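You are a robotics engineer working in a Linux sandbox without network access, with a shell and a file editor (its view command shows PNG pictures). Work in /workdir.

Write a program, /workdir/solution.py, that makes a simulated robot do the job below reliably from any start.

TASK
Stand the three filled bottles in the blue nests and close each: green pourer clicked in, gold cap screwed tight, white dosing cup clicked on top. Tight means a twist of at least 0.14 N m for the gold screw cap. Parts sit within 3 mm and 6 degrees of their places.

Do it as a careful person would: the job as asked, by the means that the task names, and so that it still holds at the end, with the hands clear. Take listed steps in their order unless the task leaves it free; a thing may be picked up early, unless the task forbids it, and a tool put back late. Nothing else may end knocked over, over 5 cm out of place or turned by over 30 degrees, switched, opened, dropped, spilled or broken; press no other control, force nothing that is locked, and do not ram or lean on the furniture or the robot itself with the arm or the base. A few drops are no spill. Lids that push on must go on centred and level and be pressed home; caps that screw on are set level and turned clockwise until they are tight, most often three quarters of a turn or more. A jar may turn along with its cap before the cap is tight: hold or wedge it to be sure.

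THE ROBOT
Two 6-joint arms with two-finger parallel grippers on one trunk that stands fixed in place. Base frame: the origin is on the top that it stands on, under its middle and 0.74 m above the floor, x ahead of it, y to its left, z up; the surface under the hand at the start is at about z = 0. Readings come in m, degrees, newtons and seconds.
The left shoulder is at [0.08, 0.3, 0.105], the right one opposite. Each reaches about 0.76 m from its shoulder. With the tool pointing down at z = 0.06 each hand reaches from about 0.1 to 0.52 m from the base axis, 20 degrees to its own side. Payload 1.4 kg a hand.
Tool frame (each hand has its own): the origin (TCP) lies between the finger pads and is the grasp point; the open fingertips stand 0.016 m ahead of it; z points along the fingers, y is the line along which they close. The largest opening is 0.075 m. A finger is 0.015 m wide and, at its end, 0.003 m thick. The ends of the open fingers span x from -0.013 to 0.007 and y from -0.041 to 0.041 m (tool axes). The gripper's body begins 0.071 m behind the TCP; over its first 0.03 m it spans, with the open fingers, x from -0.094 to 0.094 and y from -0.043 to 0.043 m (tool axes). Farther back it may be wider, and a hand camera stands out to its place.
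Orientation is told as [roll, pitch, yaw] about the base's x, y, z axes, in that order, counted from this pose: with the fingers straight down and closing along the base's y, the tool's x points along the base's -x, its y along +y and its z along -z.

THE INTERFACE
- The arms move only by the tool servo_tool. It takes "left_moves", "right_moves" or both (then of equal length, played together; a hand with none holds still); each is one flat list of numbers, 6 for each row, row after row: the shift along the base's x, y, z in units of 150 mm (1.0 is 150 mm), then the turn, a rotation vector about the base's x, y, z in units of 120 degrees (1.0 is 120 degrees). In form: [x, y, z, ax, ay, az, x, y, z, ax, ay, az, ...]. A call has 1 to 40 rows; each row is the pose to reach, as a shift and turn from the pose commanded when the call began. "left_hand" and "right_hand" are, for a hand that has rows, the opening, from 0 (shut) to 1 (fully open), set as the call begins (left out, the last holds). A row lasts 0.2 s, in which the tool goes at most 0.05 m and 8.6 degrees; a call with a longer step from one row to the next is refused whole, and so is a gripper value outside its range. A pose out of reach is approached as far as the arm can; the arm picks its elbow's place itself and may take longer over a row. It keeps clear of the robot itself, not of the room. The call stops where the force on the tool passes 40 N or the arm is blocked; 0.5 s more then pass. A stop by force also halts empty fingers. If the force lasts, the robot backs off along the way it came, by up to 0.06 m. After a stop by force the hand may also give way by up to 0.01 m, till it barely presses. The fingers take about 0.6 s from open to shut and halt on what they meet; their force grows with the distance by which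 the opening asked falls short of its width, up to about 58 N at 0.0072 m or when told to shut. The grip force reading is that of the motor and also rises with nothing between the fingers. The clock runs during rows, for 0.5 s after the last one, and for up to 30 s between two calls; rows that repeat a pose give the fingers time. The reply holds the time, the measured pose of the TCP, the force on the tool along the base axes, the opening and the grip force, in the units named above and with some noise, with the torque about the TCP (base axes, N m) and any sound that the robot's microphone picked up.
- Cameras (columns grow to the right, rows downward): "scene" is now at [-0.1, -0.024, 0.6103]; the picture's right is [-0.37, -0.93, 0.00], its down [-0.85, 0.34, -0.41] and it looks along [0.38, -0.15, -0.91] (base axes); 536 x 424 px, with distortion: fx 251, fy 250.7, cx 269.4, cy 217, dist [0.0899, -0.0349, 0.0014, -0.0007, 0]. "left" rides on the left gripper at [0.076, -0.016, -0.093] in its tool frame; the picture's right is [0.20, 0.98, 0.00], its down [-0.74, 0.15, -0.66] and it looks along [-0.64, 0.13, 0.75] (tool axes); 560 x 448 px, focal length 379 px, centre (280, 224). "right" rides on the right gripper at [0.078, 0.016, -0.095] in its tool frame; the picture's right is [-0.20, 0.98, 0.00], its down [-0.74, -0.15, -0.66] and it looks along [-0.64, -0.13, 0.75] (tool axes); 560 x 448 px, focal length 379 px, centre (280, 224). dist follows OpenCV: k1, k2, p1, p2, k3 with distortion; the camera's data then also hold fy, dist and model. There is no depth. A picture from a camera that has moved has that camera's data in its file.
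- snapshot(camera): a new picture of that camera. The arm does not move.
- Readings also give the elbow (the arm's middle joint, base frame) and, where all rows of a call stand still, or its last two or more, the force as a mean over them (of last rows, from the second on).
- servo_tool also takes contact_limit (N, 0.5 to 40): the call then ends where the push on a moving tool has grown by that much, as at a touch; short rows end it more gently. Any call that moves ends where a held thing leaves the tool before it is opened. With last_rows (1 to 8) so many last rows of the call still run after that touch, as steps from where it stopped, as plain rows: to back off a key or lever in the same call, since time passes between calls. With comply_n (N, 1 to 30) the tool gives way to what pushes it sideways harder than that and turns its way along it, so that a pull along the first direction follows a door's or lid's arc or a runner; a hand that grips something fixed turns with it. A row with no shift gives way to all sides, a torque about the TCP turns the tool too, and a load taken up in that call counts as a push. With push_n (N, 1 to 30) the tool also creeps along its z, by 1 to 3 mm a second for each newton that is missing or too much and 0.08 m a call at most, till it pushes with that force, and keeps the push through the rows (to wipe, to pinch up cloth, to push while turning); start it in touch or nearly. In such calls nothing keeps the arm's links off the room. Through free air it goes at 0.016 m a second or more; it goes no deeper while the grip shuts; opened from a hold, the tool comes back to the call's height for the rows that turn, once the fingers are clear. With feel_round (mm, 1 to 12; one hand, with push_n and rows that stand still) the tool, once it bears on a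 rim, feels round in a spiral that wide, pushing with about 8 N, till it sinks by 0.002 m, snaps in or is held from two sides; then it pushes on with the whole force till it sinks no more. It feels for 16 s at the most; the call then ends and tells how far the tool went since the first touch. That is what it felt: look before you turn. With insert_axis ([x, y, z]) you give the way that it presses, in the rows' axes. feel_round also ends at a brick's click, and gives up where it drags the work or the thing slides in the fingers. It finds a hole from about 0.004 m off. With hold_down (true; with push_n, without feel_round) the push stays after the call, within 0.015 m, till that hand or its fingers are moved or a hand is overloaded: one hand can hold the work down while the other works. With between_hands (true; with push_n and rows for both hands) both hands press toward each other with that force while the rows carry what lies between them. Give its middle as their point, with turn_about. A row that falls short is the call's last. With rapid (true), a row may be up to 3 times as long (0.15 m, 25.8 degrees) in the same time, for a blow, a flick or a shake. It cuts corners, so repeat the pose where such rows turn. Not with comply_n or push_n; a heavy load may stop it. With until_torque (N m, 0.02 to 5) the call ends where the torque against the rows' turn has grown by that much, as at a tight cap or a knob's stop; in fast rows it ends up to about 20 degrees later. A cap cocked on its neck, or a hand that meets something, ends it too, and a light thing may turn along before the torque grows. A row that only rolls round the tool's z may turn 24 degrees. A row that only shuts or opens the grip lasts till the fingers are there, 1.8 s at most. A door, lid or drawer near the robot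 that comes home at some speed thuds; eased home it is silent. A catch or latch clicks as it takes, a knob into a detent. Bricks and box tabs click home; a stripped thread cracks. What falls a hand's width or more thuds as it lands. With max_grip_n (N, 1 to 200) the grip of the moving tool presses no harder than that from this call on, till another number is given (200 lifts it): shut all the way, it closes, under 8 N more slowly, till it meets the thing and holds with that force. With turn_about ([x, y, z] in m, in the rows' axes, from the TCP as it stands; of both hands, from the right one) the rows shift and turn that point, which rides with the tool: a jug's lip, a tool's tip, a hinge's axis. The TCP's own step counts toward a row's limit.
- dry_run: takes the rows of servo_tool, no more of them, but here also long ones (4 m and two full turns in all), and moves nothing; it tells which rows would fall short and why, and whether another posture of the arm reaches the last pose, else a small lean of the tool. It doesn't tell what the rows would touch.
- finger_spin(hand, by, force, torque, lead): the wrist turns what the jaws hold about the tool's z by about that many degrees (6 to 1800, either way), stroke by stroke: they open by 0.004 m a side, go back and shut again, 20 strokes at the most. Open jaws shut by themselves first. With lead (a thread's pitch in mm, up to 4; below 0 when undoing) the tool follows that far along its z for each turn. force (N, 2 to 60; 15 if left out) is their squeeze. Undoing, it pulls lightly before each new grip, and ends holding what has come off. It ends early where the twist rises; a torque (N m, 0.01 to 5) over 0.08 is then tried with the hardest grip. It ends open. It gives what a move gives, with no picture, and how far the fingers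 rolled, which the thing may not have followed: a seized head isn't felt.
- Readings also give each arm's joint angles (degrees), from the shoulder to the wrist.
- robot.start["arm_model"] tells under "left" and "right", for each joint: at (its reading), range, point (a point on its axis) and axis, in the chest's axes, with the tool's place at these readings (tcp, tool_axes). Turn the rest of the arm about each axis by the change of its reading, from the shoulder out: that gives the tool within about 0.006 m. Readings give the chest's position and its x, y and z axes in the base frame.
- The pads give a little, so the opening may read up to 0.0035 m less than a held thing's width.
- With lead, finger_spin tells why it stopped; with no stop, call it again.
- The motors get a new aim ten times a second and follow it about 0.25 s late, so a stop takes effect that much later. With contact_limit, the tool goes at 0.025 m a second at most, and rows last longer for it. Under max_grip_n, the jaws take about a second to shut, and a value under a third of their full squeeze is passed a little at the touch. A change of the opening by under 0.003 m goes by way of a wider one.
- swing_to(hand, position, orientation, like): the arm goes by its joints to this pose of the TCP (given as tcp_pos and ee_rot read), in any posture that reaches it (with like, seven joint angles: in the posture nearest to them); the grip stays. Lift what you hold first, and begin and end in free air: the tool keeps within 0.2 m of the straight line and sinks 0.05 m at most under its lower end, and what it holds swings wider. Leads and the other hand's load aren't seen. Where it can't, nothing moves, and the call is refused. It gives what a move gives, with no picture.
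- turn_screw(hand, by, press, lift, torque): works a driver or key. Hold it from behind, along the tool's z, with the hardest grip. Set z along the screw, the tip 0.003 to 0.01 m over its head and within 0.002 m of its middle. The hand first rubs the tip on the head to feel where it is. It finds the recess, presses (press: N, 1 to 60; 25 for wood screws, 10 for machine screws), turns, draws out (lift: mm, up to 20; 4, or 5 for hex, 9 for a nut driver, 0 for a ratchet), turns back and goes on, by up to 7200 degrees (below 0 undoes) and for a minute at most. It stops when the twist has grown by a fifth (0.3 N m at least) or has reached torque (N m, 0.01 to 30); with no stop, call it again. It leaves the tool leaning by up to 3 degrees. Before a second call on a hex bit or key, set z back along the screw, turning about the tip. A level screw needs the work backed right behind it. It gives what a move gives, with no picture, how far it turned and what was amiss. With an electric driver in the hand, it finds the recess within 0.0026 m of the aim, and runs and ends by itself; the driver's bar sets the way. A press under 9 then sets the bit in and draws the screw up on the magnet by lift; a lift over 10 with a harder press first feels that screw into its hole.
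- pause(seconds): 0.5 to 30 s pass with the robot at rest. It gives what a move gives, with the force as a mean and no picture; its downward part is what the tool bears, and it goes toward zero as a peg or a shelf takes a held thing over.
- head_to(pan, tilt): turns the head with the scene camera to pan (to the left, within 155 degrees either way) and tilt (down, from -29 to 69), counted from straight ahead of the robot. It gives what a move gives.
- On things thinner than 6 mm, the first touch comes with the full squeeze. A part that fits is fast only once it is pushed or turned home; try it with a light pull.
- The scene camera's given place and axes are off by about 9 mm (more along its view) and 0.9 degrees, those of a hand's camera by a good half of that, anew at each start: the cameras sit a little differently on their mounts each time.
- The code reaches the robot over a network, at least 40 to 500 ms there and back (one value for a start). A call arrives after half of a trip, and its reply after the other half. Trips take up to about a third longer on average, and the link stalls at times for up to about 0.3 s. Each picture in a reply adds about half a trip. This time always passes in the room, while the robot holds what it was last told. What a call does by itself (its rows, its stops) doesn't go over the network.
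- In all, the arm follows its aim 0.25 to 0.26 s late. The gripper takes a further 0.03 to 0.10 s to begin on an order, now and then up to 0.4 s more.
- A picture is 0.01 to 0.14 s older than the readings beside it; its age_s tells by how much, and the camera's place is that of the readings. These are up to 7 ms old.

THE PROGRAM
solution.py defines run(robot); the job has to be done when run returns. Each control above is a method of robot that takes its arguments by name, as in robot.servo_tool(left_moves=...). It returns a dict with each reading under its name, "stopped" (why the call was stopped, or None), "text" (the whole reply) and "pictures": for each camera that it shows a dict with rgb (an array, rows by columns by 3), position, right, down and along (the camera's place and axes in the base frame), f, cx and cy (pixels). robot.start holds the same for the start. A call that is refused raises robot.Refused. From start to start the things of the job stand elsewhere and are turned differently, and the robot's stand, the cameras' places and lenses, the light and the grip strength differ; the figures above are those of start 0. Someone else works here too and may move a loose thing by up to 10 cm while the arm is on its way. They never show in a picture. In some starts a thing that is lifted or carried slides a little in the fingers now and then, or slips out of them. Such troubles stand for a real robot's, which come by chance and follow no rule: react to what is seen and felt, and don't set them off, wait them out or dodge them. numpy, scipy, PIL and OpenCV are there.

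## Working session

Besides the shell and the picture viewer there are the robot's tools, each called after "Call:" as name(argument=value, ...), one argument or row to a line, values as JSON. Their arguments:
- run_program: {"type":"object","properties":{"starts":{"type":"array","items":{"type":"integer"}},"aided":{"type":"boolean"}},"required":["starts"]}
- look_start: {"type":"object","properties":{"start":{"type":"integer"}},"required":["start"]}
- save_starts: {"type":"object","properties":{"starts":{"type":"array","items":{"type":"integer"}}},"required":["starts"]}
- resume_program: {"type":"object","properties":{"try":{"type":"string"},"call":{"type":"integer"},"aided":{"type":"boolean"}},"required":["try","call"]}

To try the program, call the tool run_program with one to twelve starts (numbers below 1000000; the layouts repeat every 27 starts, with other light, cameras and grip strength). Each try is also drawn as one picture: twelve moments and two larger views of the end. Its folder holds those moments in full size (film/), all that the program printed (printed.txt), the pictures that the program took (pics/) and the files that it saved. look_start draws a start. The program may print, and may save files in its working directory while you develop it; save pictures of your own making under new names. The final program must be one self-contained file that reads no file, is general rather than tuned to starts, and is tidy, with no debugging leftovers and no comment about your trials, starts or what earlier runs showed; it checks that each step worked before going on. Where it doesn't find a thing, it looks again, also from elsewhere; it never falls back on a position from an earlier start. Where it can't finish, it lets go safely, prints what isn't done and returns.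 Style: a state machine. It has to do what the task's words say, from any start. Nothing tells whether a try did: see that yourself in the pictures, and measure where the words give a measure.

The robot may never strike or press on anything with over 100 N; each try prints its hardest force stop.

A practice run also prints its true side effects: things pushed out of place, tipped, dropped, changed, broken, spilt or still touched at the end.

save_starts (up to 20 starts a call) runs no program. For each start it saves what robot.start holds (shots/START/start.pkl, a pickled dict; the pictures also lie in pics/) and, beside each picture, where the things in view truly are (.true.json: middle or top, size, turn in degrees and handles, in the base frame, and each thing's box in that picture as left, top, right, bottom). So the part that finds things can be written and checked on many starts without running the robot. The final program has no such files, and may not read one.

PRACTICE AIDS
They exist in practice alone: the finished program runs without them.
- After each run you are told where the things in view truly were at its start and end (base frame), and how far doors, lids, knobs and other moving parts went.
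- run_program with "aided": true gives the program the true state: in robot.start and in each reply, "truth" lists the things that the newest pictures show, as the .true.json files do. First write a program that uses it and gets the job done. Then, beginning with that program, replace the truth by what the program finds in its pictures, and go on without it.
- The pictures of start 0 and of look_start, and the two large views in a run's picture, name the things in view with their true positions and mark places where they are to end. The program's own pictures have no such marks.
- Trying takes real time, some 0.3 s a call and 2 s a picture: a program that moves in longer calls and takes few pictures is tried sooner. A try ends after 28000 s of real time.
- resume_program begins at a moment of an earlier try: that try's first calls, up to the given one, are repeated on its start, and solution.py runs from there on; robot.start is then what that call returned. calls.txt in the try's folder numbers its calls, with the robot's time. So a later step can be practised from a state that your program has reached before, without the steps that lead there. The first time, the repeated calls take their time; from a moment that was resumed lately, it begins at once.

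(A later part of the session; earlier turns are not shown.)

```bash
cd /workdir; wc -l src/*; ls runs | tail -15
```

```text
      0 src/__pycache__
    126 src/p1_kin.py
    295 src/p2_vision.py
    206 src/p3_calib.py
    269 src/p4_arm.py
    679 src/p5_job.py
   1575 total
038_start134
039_start123
039_start130
040_start129
040_start131
040_start132
040_start136
040_start137
040_start140
040_start143
040_start146
040_start150
040_start151
040_start157
040_start160wc: src/__pycache__: Is a directory
```

```bash
cd /workdir; cat src/p5_job.py | head -420
```

```text
from p4_arm import *  # build: drop


# ---------------------------------------------------------------- the job

class Part:
    """How a kind of part is handled. Lengths are in mm: the TCP's height over the foot and the width when
    held, and the foot's height where it first touches its place, where it has gone in, and where it ends."""

    def __init__(self, name, kind, hold, width, entry, inside, seat, squeeze, press, snaps=False):
        self.name, self.kind, self.shape = name, kind, CLOSE_SHAPES[kind]
        self.lean, self.slide = (rad(1), 0.02) if kind == "bottle" else (1e-5, 0.0)
        self.hold, self.width, self.entry, self.inside, self.seat = np.array([hold, width, entry, inside, seat]) * 1e-3
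        self.squeeze, self.press, self.snaps = squeeze, press, snaps


STEPS = [Part("bottle", "bottle", 50, 34, 32, 17, 8, squeeze=30, press=2),
         Part("pourer", "pourer", 28, 20.2, 101, 97.5, 92, squeeze=30, press=11, snaps=True),
         Part("screw cap", "cap", 22, 26.6, 110, 96.5, 94, squeeze=200, press=4),
         Part("dosing cup", "cup", 22, 33, 113.5, 94, 89.5, squeeze=30, press=15, snaps=True)]
BOTTLE, POURER, CAP, CUP = STEPS
CAP_HOME = 0.0895
SNUG, TIGHT = 0.22, 0.32  # N m, well over the twist asked for because the reading is rough
CAP_PRESS, WEDGE_PUSH, WEDGE_LEAN = 20, 15, rad(4.5)
NESTS, MOST_MISHAPS = 3, 25
# Turns of the hand at a nest. The handy ones leave the most room between the hand and the arm's own base.
HANDY_TURNS, ODD_TURNS = (15, 22, 27, 32, 38), (0, -15, 50, -30, 65, -50, 80, -70)
# Offsets in mm, along the hand's x and y, at which a part that stays on the rim is tried again.
PECKS = np.array([(0, 0), (0, 0), (1.3, 0), (-1.3, 0), (0, 1.2), (0, -1.2), (2.6, 0), (-2.6, 0)]) * 1e-3
# Views as (radius, azimuth, height, hand's turn, pitch), for the right arm; they mirror for the left.
SURVEY = ([(0.19, azimuth, 0.165, 0, 0) for azimuth in np.linspace(-95, 95, 9)]
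          + [(0.21, azimuth, 0.16, -80, 0) for azimuth in (70, 35, 0, -35)]
          + [(0.21, azimuth, 0.16, 80, 0) for azimuth in (-70, -35, 0, 35)]
          + [(0.21, 35, 0.19, 20, -15), (0.21, -50, 0.19, -20, -15)])
SEARCH = [(radius, azimuth, height, turned, pitch) for azimuth in range(-105, 106, 15)
          for radius, height, turned, pitch in ((0.2, 0.19, 0, -15), (0.17, 0.16, 0, 0))] + SURVEY[9:17]


class Lost(Exception):
    """The part is no longer in the hand."""


class Held:
    """A part in the hand: its foot and axis in the camera's axes, kept up to date from pictures."""

    def __init__(self, part, arm, fit, pitch):
        self.part, self.arm, self.calibration, self.pitch = part, arm, arm.calibration, pitch
        self.foot, self.axis = fit.foot, fit.axis

    @property
    def middle(self):
        return self.foot + self.axis * self.part.shape.middle

    def in_tool(self):
        place, axes = self.calibration.mount()
        return place + axes @ self.foot, axes @ self.axis

    def spheres(self):
        """The room that the part takes, with some to spare below it in case it slides."""
        (foot, axis), shape = self.in_tool(), self.part.shape
        lowest = 0.6 * shape.radius - max(self.part.hold + self.part.slide - foot[2], 0) * (self.part.slide > 0)
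        return [(*(foot + axis * z), shape.radius) for z in np.arange(lowest, shape.height, 0.015)]

    def gauge(self, picture):
        """Follow any sliding or tipping in the fingers; false if the part isn't seen."""
        shape, (across, between, _) = self.part.shape, self.calibration.mount()[1]

        def look(tilt, slide):
            axis = turn(between * tilt) @ self.axis
            foot = self.middle - axis * (shape.middle + 0.6 * slide)
            spans = np.array([slide * axis, 0.4 * slide * across, 0.0015 * between])
            return Fit(picture, shape, scan(picture, shape, foot, axis, spans), axis, lean=self.part.lean)

        fit = look(0, 0.008)
        if fit.match < (0.92 if self.part is BOTTLE else 0.6) or norm(fit.foot - self.foot) > 0.003:
            tilts = rad([0, -3, 3, -6, 6, -9, 9, -12, 12]) if self.part is BOTTLE else [0]
            fit = max([fit] + [look(tilt, self.part.hold * 0.5) for tilt in tilts], key=lambda fit: round(fit.match * 25))
        trace(self, "gauge", fit)  # build: drop
        if fit.match < 0.35:
            return False
        shift, ray = fit.foot - self.foot, unit(self.middle)
        deeper = ray * (shift @ ray)
        slid = norm(shift - 0.65 * deeper) > 0.0008
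        self.foot, self.axis = fit.foot if slid else fit.foot - deeper, fit.axis
        return True

    def pose(self, foot, yaw, most_lean=rad(6)):
        """The tool's pose that stands the part on this spot: upright, or leaning as little as the wrist allows."""
        own_foot, axis = self.in_tool()
        upright = tool_down(yaw, self.pitch)
        upright = turn(np.cross(upright @ axis, UP)) @ upright
        hinge = about(2, self.arm.chain.bearing(foot)[1])[:, 1]
        rots = turn(-np.outer(np.linspace(0, most_lean, 13), hinge)) @ upright
        places = foot - rots @ own_foot
        best = np.argmax(within_limits(self.calibration.joints_for(places, rots)))
        return places[best], rots[best]

    @property
    def height(self):
        tcp, rot = self.arm.pose
        return (tcp + rot @ self.in_tool()[0])[2]


class Job:
    """The state machine. Each state is a method that returns the next one, or None at the end."""

    def __init__(self, robot):
        self.arms = [Arm(robot, hand) for hand in ("right", "left")]
        self.arms.sort(key=lambda arm: -blue_near(robot.start["pictures"]["scene"], arm.chain))
        self.things, self.nests, self.ways_tried = [], [], []
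        self.part = self.target = self.source = self.nest = self.spot = self.held = self.yaw = self.pitch = None
        self.placed, self.felt_home, self.attempts, self.turns_left = False, False, 0, 0.0
        self.tries = {part: 0 for part in STEPS}
        self.given_up = set()

    @property
    def arm(self):
        return self.arms[0]

    @property
    def calibration(self):
        return self.arm.calibration

    def run(self):
        state, mishaps = self.survey, 0
        while state and mishaps <= MOST_MISHAPS:
            try:
                trace(self, state)  # build: drop
                state = state()
            except (Halt, Lost, ValueError) as trouble:
                print(f"{state.__name__}: {trouble}")
                mishaps += 1
                state = self.recover if mishaps < MOST_MISHAPS else self.abandon
        self.report()

    # ------------------------------------------------------------ knowledge

    def loose(self, kind=None):
        return [thing for thing in self.things if not thing.gone and thing.kind != "nest" and kind in (None, thing.kind)]

    def confirmed(self):
        """The loose parts of the kind in question that have shown in more than one picture."""
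        return [thing for thing in self.loose(self.part.kind) if len(thing.fits) > 1]

    def lacking(self):
        return len(self.nests) < NESTS or len(self.confirmed()) < len(self.open_nests(self.part))

    def open_nests(self, part):
        return [nest for nest in self.nests if len(nest.stack) == STEPS.index(part) and nest not in self.given_up]

    def planner(self, opening, without=None):
        cylinders = [(*thing.foot[:2], thing.shape.radius, thing.foot[2] + thing.shape.height)
                     for thing in self.loose() + self.nests if thing is not without]
        cylinders += [(*nest.foot[:2], 0.018, nest.stack[-1].seat + nest.stack[-1].shape.height)
                      for nest in self.nests if nest.stack and nest is not without]
        return Planner(self.arm, cylinders, opening, self.held.spheres() if self.held else ())

    def observe(self):
        """Take a picture and bring the map up to date with it; things that should show but don't are dropped."""
        picture = self.arm.snapshot()
        fits = [fit for fit in self.calibration.detect(picture, 0.06) if fit.shape.kind == "nest" or all(
            norm((self.calibration.place_of(fit) - nest.foot)[:2]) > 0.03 for nest in self.nests)]
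        gather(self.calibration, fits, self.things, 0.01)
        place, axes = self.calibration.camera(picture.q)
        standing = [(thing.foot, thing.shape) for thing in self.loose()]
        standing += [(nest.foot + UP * done.seat, done.shape) for nest in self.nests for done in nest.stack]
        for thing in self.loose():
            core = (solid(thing.shape.core, thing.foot, UP) - place) @ axes
            if thing.fits[-1].picture is picture:
                thing.doubt = 0
            elif 0.05 < core[:, 2].min() < 0.4 and picture.shows(picture.project(core)).mean() > 0.95:
                nearer = [(solid(np.concatenate(shape.bulk), foot, UP) - place) @ axes for foot, shape in standing
                          if norm(foot - place) < norm(thing.foot - place) - 0.005]
                hidden = picture.covered([body for body in nearer if body[:, 2].min() > 0.02])
                thing.doubt += picture.shows(picture.project(core), hidden).mean() > 0.9
                thing.gone = thing.doubt >= min(len(thing.fits), 2)
        self.calibration.adjust(self.things)
        self.nests += [thing for thing in self.things
                       if thing.kind == "nest" and len(thing.fits) > 1 and thing not in self.nests][:NESTS - len(self.nests)]
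        picture.release()
        return picture

    def find_place(self, picture):
        """The point on the bench under the middle of the nest, or of the bottle in it; None if that doesn't show."""
        calibration, nest = self.calibration, self.nest
        place, axes = calibration.camera(picture.q)
        parts = STEPS[:STEPS.index(self.part) + (not self.held)]
        bodies = [[(solid(piece, nest.foot + UP * z, UP) - place) @ axes for piece in part.shape.bulk
                   for z in (part.seat, min(part.seat, CAP_HOME))] for part in parts]
        in_hand = [solid(piece, self.held.foot, self.held.axis) for piece in self.part.shape.bulk] if self.held else []
        fit = calibration.locate(picture, nest.shape, nest.foot, 0.006, 0.003, picture.covered(sum(bodies, in_hand), 4))
        foot = calibration.place_of(fit)
        trace(self, "target", fit, foot)  # build: drop
        seen = fit.match * fit.seen > 0.25
        if self.part is BOTTLE:
            return foot if seen else None
        foot, seat = foot if seen else nest.foot, UP * BOTTLE.seat
        fit = calibration.locate(picture, SHOULDER_RING, foot + seat, 0.006, 0, picture.covered(sum(bodies[1:], in_hand), 4))
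        trace(self, "target", fit, calibration.place_of(fit))  # build: drop
        return calibration.place_of(fit) - seat if fit.match * fit.seen > 0.17 else None

    # ------------------------------------------------------------ moves

    def view(self, arm, radius, azimuth, height, turned, pitch):
        azimuth, turned = rad(azimuth) * -arm.chain.side, rad(turned) * -arm.chain.side
        return arm.reach(arm.chain.polar(radius, azimuth, height), tool_down(azimuth + turned, rad(pitch)), rad(12))

    def go(self, goal, then=(), opening=None):
        """Travel to the goal's joints if there is a clear way there, and on through then; false if not."""
        legs = self.planner(opening or self.arm.opening).route(goal, then, self.held.pitch if self.held else 0.0)
        if legs is None:
            return False
        if opening:
            self.arm.grip(opening)
        self.arm.travel([[q] for q in legs], 0.022 if self.held else 0.035)
        return True

    def rise(self, height):
        """Straight up, as far toward this height as the arm gets."""
        tcp, rot = self.arm.pose
        heights = np.linspace(0, max(height - tcp[2], 0), 9)[1:]
        column = self.arm.reach(tcp + np.outer(heights, UP), rot, rad(12))
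        column = column[np.cumprod(np.isfinite(column[:, 0])) > 0]
        if len(column):
            self.arm.play(column + self.arm.trim, 0.015)

    def over_nest(self, height):
        """Joints for the hand at this height over the top of the part on the nest."""
        top = self.part.seat + self.part.shape.height
        return self.arm.reach(self.nest.foot + UP * (top + height), tool_down(self.yaw), rad(12))

    def check_grip(self):
        if self.arm.opening < EMPTY_OPENING:
            self.held = None
            raise Lost(f"the {self.part.name} has left the hand")

    # ------------------------------------------------------------ states

    def survey(self):
        """Look round with the arm next to the nests, which also calibrates it."""
        for arm in self.arms:
            azimuth = deg(arm.chain.bearing(arm.pose[0])[1]) * -arm.chain.side
            arm.travel([[self.view(arm, arm.chain.bearing(arm.pose[0])[0], azimuth, 0.15, 0, 0)],
                        [self.view(arm, 0.19, azimuth, 0.165, 0, 0)]])
        for _ in self.arms:
            arm, idle = self.arms
            idle.travel([[self.view(idle, radius, -75, 0.165, 0, 0)] for radius in (0.19, 0.26)])
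            pictures = []
            for view in SURVEY:
                arm.travel([[self.view(arm, *view)]], 0.035)
                pictures.append(arm.snapshot())
            arm.calibration.learn_mount(pictures, arm.opening)
            for picture in pictures:
                arm.calibration.hide_fingers(picture, arm.opening)
            self.things = map_out(arm.calibration, pictures)
            self.nests = sorted((thing for thing in self.things if thing.kind == "nest"), key=lambda nest: -len(nest.fits))[:NESTS]
            if len(self.nests) > 1:
                break
            self.arms.reverse()
        return self.choose

    def choose(self):
        """Settle on the next kind of part, and on what to do about it."""
        self.part = next((part for part in STEPS if self.open_nests(part)), None)
        if self.part is None:
            return self.withdraw
        self.placed, self.felt_home, self.attempts, self.arm.clicks = False, False, 0, 0
        self.tries[self.part] += 1
        if self.tries[self.part] > 12:
            self.given_up.update(self.open_nests(self.part))
            return self.choose
        self.nest = next((nest for nest in self.open_nests(self.part) if nest.unfastened), None)
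        return self.revisit if self.nest else self.search if self.lacking() else self.approach

    def revisit(self):
        """Go back to a nest whose top part has come loose."""
        self.nest.unfastened = False
        for turned in HANDY_TURNS + ODD_TURNS:
            self.yaw = self.arm.chain.bearing(self.nest.foot)[1] + rad(turned) * self.arm.chain.side
            if self.go(self.over_nest(0.045), [self.over_nest(0.016)], self.part.width + 0.016):
                return self.inspect
        raise Halt("no clear way to the nest")

    def search(self):
        """Look from more places, beginning near where such a part was last seen, until none is missing."""
        hints = [thing for thing in self.things if thing.kind == self.part.kind and thing not in self.confirmed()]
        last = max(hints, key=lambda thing: (thing is self.target, not thing.gone)).foot if hints else self.arm.pose[0]
        azimuth = deg(self.arm.chain.bearing(last)[1]) * -self.arm.chain.side
        for view in sorted(SEARCH, key=lambda view: abs(view[1] + 0.5 * view[3] - azimuth)):
            if self.go(self.view(self.arm, *view), opening=FULL_OPENING):
                self.observe()
                if not self.lacking():
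                    break
        if not self.loose(self.part.kind):
            self.given_up.update(self.open_nests(self.part))
            return self.choose
        return self.approach

    def column(self, foot, yaw, pitch):
        """Joints from above a part down to the grasp."""
        heights = self.part.hold + np.linspace(0.075 if self.part is BOTTLE else 0.06, 0, 7)
        return self.arm.reach(foot + np.outer(heights, UP), tool_down(yaw, pitch), rad(12))

    def grasps(self, thing):
        """Ways to take a thing, each (cost, yaw, pitch): upright fingers, wide gaps and new directions are best."""
        planner = self.planner(self.part.width + 0.026, without=thing)
        radius, azimuth = self.arm.chain.bearing(thing.foot)
        farther = self.arm.chain.polar(radius + 0.006, azimuth, thing.foot[2] + self.part.hold + 0.004)
        ways = []
        for pitch in (0, -10, -20, -30, -40):
            for turned in range(-105, 106, 15):
                yaw = azimuth + rad(turned)
                if np.isfinite(self.arm.reach(farther, tool_down(yaw, rad(pitch)))).all():
                    gap = planner.clearance(self.column(thing.foot, yaw, rad(pitch)))
                    tried = sum(norm(foot - thing.foot) < 0.02 and abs(wrap(old - yaw)) < rad(20) for foot, old in self.ways_tried)
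                    if gap > 0.003:
                        ways.append((3 * abs(pitch) + 0.25 * abs(turned) + 4e3 * max(0.015 - gap, 0) + 40 * tried, yaw, rad(pitch)))
        return ways

    def approach(self):
        """Go above the part that is easiest to take, and look at it."""
        calibration, part = self.calibration, self.part
        ways = [(cost + 200 * self.arm.chain.bearing(thing.foot)[0] + 60 * thing.doubt + 60 / len(thing.fits), yaw, pitch, thing)
                for thing in self.confirmed() or self.loose(part.kind) for cost, yaw, pitch in self.grasps(thing)]
        for _, self.yaw, self.pitch, self.target in sorted(ways, key=lambda way: way[0])[:40]:
            self.ways_tried.append((self.target.foot, self.yaw))
            column = self.column(self.target.foot, self.yaw, self.pitch)
            if self.go(column[0], column[1:], part.width + 0.026):
                break
        else:
            raise Halt(f"no clear way to a {part.name}")
        thing, picture = self.target, self.observe()
        if thing.fits[-1].picture is picture:
            self.source = calibration.place_of(thing.fits[-1], part.shape.floor)
            return self.pick
        moved = any(other.fits[-1].picture is picture and norm(other.foot - thing.foot) < 0.03 for other in self.loose(part.kind))
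        fit = calibration.locate(picture, thing.shape, thing.foot, 0.012, 0.015)
        trace(self, "faint", moved, fit.match)  # build: drop
        if fit.match > 0.5 and not moved:
            self.source = calibration.place_of(fit)
            return self.pick
        thing.gone = True
        return self.choose

    def pick(self):
        """Come down round the part and take it."""
        column = self.column(self.source, self.yaw, self.pitch)
        if self.planner(self.arm.opening, without=self.target).clearance(column) < 0.002:
            return self.choose
        self.arm.play(column, 0.015)
        self.target.gone = True
        return self.grasp(self.source)

    def grasp(self, foot):
        """With the fingers round the part: centre on it by eye, grip it, note how it sits in the hand, and lift."""
        part, arm = self.part, self.arm
        fit = self.calibration.locate(arm.snapshot(), part.shape, foot, 0.008, 0.006, lean=part.lean)
        trace(self, "grasp", fit, foot)  # build: drop
        if fit.match < 0.5:
            self.rise(foot[2] + part.hold + 0.07)
            return self.choose
        foot = self.calibration.place_of(fit)
        arm.settle(foot + UP * part.hold, tool_down(self.yaw, self.pitch), 0.0008)
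        arm.grip(0, part.squeeze)
        fit = self.calibration.locate(arm.snapshot(), part.shape, foot, 0.005, 0.003, lean=part.lean)
        trace(self, "gripped", fit, foot)  # build: drop
        if fit.match < 0.3 or abs(arm.opening - part.width) > 0.003:
            raise Lost(f"the {part.name} isn't properly in the fingers")
        self.held = Held(part, arm, fit, self.pitch)
        self.rise(foot[2] + part.hold + part.slide + 0.07)
        return self.carry

    def carry(self):
        """Take the part to just above a nest that waits for it, with the hand turned so that it has room there."""
        part, arm, chain = self.part, self.arm, self.arm.chain
        self.check_grip()
        if part.slide:
            self.held.gauge(arm.snapshot())
            self.rise(arm.pose[0][2] + 0.07 + part.slide - self.held.height)
        nests = sorted(self.open_nests(part), key=lambda nest: chain.bearing(nest.foot)[0], reverse=bool(self.held.pitch))
        for self.nest in nests:
            radius, azimuth = chain.bearing(self.nest.foot)
            planner = self.planner(part.width + 0.014, without=self.nest)
            for inward, turns in ((0.012, HANDY_TURNS), (0.008, HANDY_TURNS), (0.004, HANDY_TURNS), (0.0, HANDY_TURNS + ODD_TURNS)):
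                for turned in turns:
                    self.yaw = azimuth + rad(turned) * chain.side
                    feet = [(radius, part.entry + part.slide + 0.012, 12), (radius, part.entry + 0.003, 6),
                            (radius - inward, part.entry, 12), (radius - inward, part.seat, 3)]
                    path = np.array([arm.reach(*self.held.pose(chain.polar(r, azimuth, z), self.yaw, rad(lean)))
                                     for r, z, lean in feet])
                    if planner.clearance(path) > 0.005 and self.go(path[0], path[1:]):
                        return self.insert
        return self.set_down

    def align(self, peck):
        """Bring the part's foot just over its place, going by pictures that show both; returns that place."""
        spot = None
        for _ in range(4):
            self.check_grip()
            picture = self.arm.snapshot()
            found = self.find_place(picture) if self.held.gauge(picture) else None
            if found is None:
                break
            spot = found + tool_down(self.yaw)[:, :2] @ peck
            tcp, rot = self.held.pose(spot + UP * (self.part.entry + 0.003), self.yaw)
            trace(self, "align", tcp)  # build: drop
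            if norm((tcp - self.arm.pose[0]) * [1, 1, 0.3]) < 0.0006:
                break
            self.arm.settle(tcp, rot, 0.0004)
        return spot

    def lower(self, spot):
        """Let the part down in steps, wiggling it where it catches; true once it has gone in."""
        part, arm, held = self.part, self.arm, self.held
        height, wiggles = part.entry, 2

        def caught():
            lag = held.height - spot[2] - height
            return not arm.clicks and height + lag > part.inside and lag > max(0.002, 0.005 - 0.001 * arm.wrench[2])
```

```bash
cd /workdir; sed -n 420,700p src/p5_job.py
```

```text
        while height > part.seat - 0.001 and not arm.clicks:
            height = max(height - 0.0045, part.seat - 0.001)
            arm.move(*held.pose(spot + UP * height, self.yaw), step=0.004)
            trace(self, "lower", height, spot)  # build: drop
            while caught():
                if not wiggles:
                    return False
                wiggles -= 1
                self.wiggle(np.r_[spot[:2], held.height - 0.004])
                trace(self, "wiggled", height, spot)  # build: drop
        return arm.clicks > 0 if arm.clicks else held.height - spot[2] < part.inside + 0.003

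    def wiggle(self, foot):
        """Twist the lightly pressed part to and fro while its foot goes round a small spiral."""
        share = np.linspace(0, 1, 25)[1:]
        spiral = 0.003 * np.sin(np.pi * share)[:, None] * np.c_[np.cos(4 * np.pi * share), np.sin(4 * np.pi * share), 0 * share]
        for twist in rad([8, 4, 0]):
            yaws = self.yaw - twist * np.sin(6 * np.pi * share)
            path = [self.arm.loaded(*self.held.pose(foot + offset, yaw), np.zeros(3)) for offset, yaw in zip(spiral, yaws)]
            if self.arm.allowed(path).all():
                return self.arm.send(path + path[-1:])

    def insert(self):
        """Put the part in its place and press it home; where it stays on the rim, lift it and try again."""
        part, arm, nest = self.part, self.arm, self.nest
        for peck in PECKS:
            self.spot = self.align(peck)
            if self.spot is not None and self.lower(self.spot):
                break
            arm.move(*self.held.pose(nest.foot + UP * (part.entry + 0.012), self.yaw, rad(12)))
            if arm.clicks < 0 and part is CAP:
                nest.stack, nest.unfastened = nest.stack[:-1], True
                return self.set_down
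            arm.clicks = 0
        else:
            return self.set_down
        self.press(self.held.pose(self.spot + UP * part.seat, self.yaw), part.press * np.array([1, 1, 1.6] if part.snaps else [1, 1]))
        arm.grip(part.width + 0.016)
        self.held, self.placed, self.felt_home = None, True, part is BOTTLE
        return self.inspect

    def press(self, pose, forces):
        """Press down with one force after the other, from the height at which the tool is, until a click; then ease off."""
        for force in [*forces, 0]:
            if self.arm.clicks <= 0 or not force:
                self.arm.move(np.r_[pose[0][:2], self.arm.pose[0][2]], pose[1], -UP * force, 0.005)
                trace(self, "pressed", force / 1e3, self.nest.foot)  # build: drop

    def sight_on_nest(self):
        """The place under the part that is on the nest and the height of its foot, or None if it doesn't show."""
        part, picture = self.part, self.arm.snapshot()
        spot, shape = self.find_place(picture), MOUNTED_SHAPES[part.kind]
        if spot is None:
            return None
        fit = self.calibration.locate(picture, shape, spot + UP * (part.seat + 0.004), 0.004, 0.01)
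        eye = self.calibration.camera(picture.q)[0]
        ray = self.calibration.place_of(fit) + UP * shape.middle - eye
        foot = eye + ray * ((spot - eye)[:2] @ ray[:2]) / (ray[:2] @ ray[:2]) - UP * shape.middle
        trace(self, "mounted", fit, foot, spot)  # build: drop
        if fit.match < 0.5:
            return None
        return spot, (self.calibration.place_of(fit) if part is BOTTLE else foot)[2] - spot[2]

    def inspect(self):
        """Look at the part on the nest, and see to whatever it still needs."""
        part, arm = self.part, self.arm
        self.rise(part.seat + part.shape.height + 0.028)
        sight = self.sight_on_nest()
        for height in (0.03, 0.045):
            if sight is None:
                arm.travel([[self.over_nest(height)]])
                sight = self.sight_on_nest()
        if sight is None and not self.placed:
            return self.choose
        home = CAP_HOME if part is CAP else part.seat
        self.spot, height = sight or (self.spot, home if self.felt_home else part.seat)
        self.attempts += 1
        if (self.felt_home or part.snaps and arm.clicks > 0) and height < home + (0.006 if part is BOTTLE else 0.003):
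            self.nest.stack.append(part)
            if part.snaps and arm.clicks <= 0:
                print(f"A {part.name} is pressed down to its height, but no click was heard.")
        elif self.attempts > 5:
            self.given_up.add(self.nest)
        elif height > part.inside + 0.003:
            arm.move(self.spot + UP * (height + part.hold), tool_down(self.yaw))
            self.pitch = 0.0
            return self.grasp(self.spot + UP * height)
        elif part is CAP:
            self.turns_left = (height - CAP_HOME) / 0.003
            return self.screw
        else:
            return self.press_home
        return self.choose

    def press_home(self):
        """Press the part down with the fingertips."""
        part, arm = self.part, self.arm
        tcp, rot = self.spot + UP * (part.seat + part.shape.height + 0.016), tool_down(self.yaw)
        arm.settle(tcp + UP * 0.012, rot)
        arm.grip(0.014)
        arm.move(tcp, rot, step=0.004)
        self.press((tcp, rot), [2] if part is BOTTLE else part.press * np.array([0.7, 1, 1.2 + 0.2 * self.attempts]))
        self.felt_home = part is BOTTLE or self.attempts > 3
        arm.move(tcp + UP * 0.012, rot)
        arm.grip(part.width + 0.016)
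        return self.inspect

    def screwing_aim(self, yaw, load=0.0, side=0, inward=0.0):
        """The aim for a hand at the cap; a load of 1 presses on it, and side (1 or -1) then leans it toward one finger,
        to wedge the bottle in its nest. The hand keeps a little away from the arm's base, where room is scarce."""
        outward = unit((self.spot - self.arm.chain.base) * [1, 1, 0])
        sideways = tool_down(yaw)[:, 1] * side * load
        tcp = self.spot + UP * (CAP_HOME + CAP.hold + 0.002) + 0.009 * sideways + (0.002 - inward) * outward
        rot = turn(np.cross(UP, sideways) * WEDGE_LEAN) @ tool_down(yaw)
        return self.arm.loaded(tcp, rot, WEDGE_PUSH * sideways + load * (2 * outward - CAP_PRESS * UP))

    def stroke_range(self, side):
        """The highest and lowest yaw of the longest stroke that the hand can get to and make."""
        turns = rad(np.arange(0, 200, 5))
        for inward in (0.002 + 0.001 * self.attempts, 0.001):
            usable = []
            for sense in (-1, 1):
                free, *pressed = (self.arm.allowed([self.screwing_aim(yaw, load, side, inward) for yaw in self.yaw + sense * turns])
                                  for load in (0, 0.4, 1))
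                usable = np.r_[usable[:0:-1], np.cumprod(free) * np.all(pressed, 0)]
            yaws = self.yaw + np.r_[-turns[:0:-1], turns]
            firsts, ends = np.flatnonzero(np.diff(np.r_[0, usable, 0])).reshape(-1, 2).T
            high, low = max(zip(yaws[ends - 1], yaws[firsts]), key=lambda span: span[0] - span[1], default=(self.yaw,) * 2)
            trace(self, "range", high, low)  # build: drop
            if high - low > rad(28):
                break
        return high, low

    def screw(self):
        """Turn the cap down stroke by stroke, pressing so that the bottle stays put."""
        self.arm.settle(self.spot + UP * (CAP_HOME + CAP.hold + 0.002), tool_down(self.yaw), 0.0008)
        high, low = self.stroke_range(0)
        wanted = np.clip(self.turns_left, 0, 1.5) * 2 * np.pi
        strokes = int(np.ceil(wanted / max(high - low, rad(10))))
        for _ in range(strokes):
            angle = min(wanted / strokes, high - low)
            self.stroke((high + low + angle) / 2, angle)
        return self.tighten

    def tighten(self):
        """Wedge the bottle and turn on until the twist rises; two short, harder strokes make sure."""
        azimuth = self.arm.chain.bearing(self.spot)[1]
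        side, (high, low) = max(((side, self.stroke_range(side)) for side in (1, -1)), key=lambda way: way[1][0] - way[1][1])
        angle = min(high - low, rad(75))
        start = np.clip(azimuth + angle / 2, low + angle, high)
        for _ in range(int(rad(300) / max(angle, rad(20)))):
            self.felt_home = self.stroke(start, angle, side, SNUG)
            starts = max(self.yaw, min(low + rad(35), high)), start
            if self.felt_home and all(self.stroke(yaw, min(yaw - low, rad(35)), side, TIGHT) for yaw in starts):
                break
        return self.inspect

    def stroke(self, start, angle, side=0, twist=None):
        """Grip the cap at the start yaw, turn it clockwise and let go; true if the twist rose to the one given."""
        arm, tight = self.arm, False
        arm.play([self.screwing_aim(yaw) for yaw in np.linspace(self.yaw, start, 30)])
        self.yaw = start
        arm.grip(0, CAP.squeeze)
        if abs(arm.opening - CAP.width) > 0.003:
            raise Lost("the screw cap isn't between the fingers")
        arm.play([self.screwing_aim(start, 1, side)], 0.012)
        trace(self, "turned", side)  # build: drop
        path = [self.screwing_aim(yaw, 1, side) for yaw in np.linspace(start, start - angle, int(np.clip(deg(angle) / 1.5, 8, 38)))]
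        try:
            arm.send(path, until_torque=twist) if twist else arm.play(path)
        except Halt as stop:
            trace(self, "halt", str(stop))  # build: drop
            if not re.search("torque|twist", str(stop)):
                raise
            tight = True
        self.yaw = start + wrap(yaw_of(arm.pose[1]) - start + angle / 2) - angle / 2
        trace(self, "turned", side)  # build: drop
        arm.play([self.screwing_aim(self.yaw)], 0.012)
        arm.grip(CAP.width + 0.016)
        trace(self, "turned", 9)  # build: drop
        return tight

    def set_down(self):
        """Stand the part on the bench again, if it was far off then nearer, to take it anew."""
        held, arm = self.held, self.arm
        azimuth = arm.chain.bearing(self.source)[1]
        spots = [arm.chain.polar(r, azimuth + rad(aside), 0) for aside in (0, 10, -10, 20, -20) for r in (0.38, 0.34, 0.3)]
        spots = [spot for spot in spots if all(norm((thing.foot - spot)[:2]) > (0.06 if thing.kind == "bottle" else 0.1)
                                               for thing in self.loose() + self.nests)]
        planner, self.nest = self.planner(held.part.width + 0.02), None
        for spot in spots if held.pitch else [self.source] + spots:
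            for turned in sorted(range(-105, 106, 15), key=abs):
                tcp, rot = held.pose(spot, arm.chain.bearing(spot)[1] + rad(turned))
                column = arm.reach(tcp + np.outer(np.linspace(0.06, 0.012, 7), UP), rot, rad(12))
                if np.isfinite(arm.reach(tcp, rot)).all() and planner.clearance(column) > 0.003 and self.go(column[0], column[1:]):
                    self.yaw = arm.chain.bearing(spot)[1] + rad(turned)
                    held.gauge(arm.snapshot())
                    tcp, rot = held.pose(spot, self.yaw)
                    arm.settle(tcp + UP * 0.012, rot, 0.001)
                    arm.move(tcp, rot, -3 * UP, 0.004)
                    arm.grip(held.part.width + 0.02)
                    self.held = None
                    self.rise(tcp[2] + 0.07)
                    self.observe()
                    return self.choose
        raise Halt("no clear way to set the part down")

    def recover(self):
        """After a mishap: take the load off, get clear, and carry on from what the hand holds."""
        arm = self.arm
        arm.play([arm.q], 0.01)
        if self.held:
            arm.grip(0, self.part.squeeze)
            self.check_grip()
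        else:
            arm.grip(max(arm.opening, self.part.width + 0.02) if self.part else FULL_OPENING)
            arm.aim, arm.trim = arm.q, np.zeros(6)
        self.rise(0.15)
        if self.held:
            return self.carry
        if self.nest and norm((arm.pose[0] - self.nest.foot)[:2]) < 0.04:
            self.placed = self.felt_home = False
            return self.inspect
        return self.choose if self.things else self.survey

    def abandon(self):
        """Too much has gone wrong: lower what the hand holds until it touches down, let go and get clear."""
        arm = self.arm
        if self.held:
            tcp, rot = arm.pose
            with suppress(Halt):
                arm.send(arm.reach(tcp - np.outer(np.linspace(0, self.held.height, 20), UP), rot, rad(12)), contact_limit=4)
            self.held = None
        arm.grip(FULL_OPENING)
        self.rise(0.15)
        return self.withdraw

    def withdraw(self):
        azimuth = deg(self.arm.chain.bearing(self.arm.pose[0])[1]) * -self.arm.chain.side
        self.go(self.view(self.arm, RING, min(azimuth, -60), CRUISE, 0, 0))

    def report(self):
        done = [len(nest.stack) for nest in self.nests] + [0] * (NESTS - len(self.nests))
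        lacks = [f"nest {number} lacks its " + ", ".join(part.name for part in STEPS[count:])
                 for number, count in enumerate(done, 1) if count < len(STEPS)]
        print("Not done: " + "; ".join(lacks) if lacks else "All three bottles stand closed in their nests.")


def blue_near(scene, chain):
    """How many strongly blue pixels of the scene picture lie on the bench near an arm's base."""
    hue, saturation, value = cv2.split(cv2.cvtColor(scene["rgb"], cv2.COLOR_RGB2HSV))
    rows, columns = np.nonzero((hue > 97) & (hue < 116) & (saturation > 150) & (value > 90))
    place, axes = camera_pose(scene)
    rays = np.c_[(columns - scene["cx"]) / scene["f"], (rows - scene["cy"]) / scene["f"], np.ones(len(rows))] @ axes.T
    return np.sum(chain.bearing(place + rays * (0.025 - place[2]) / rays[:, 2:])[0] < 0.28)


def run(robot):
    Job(robot).run()
```

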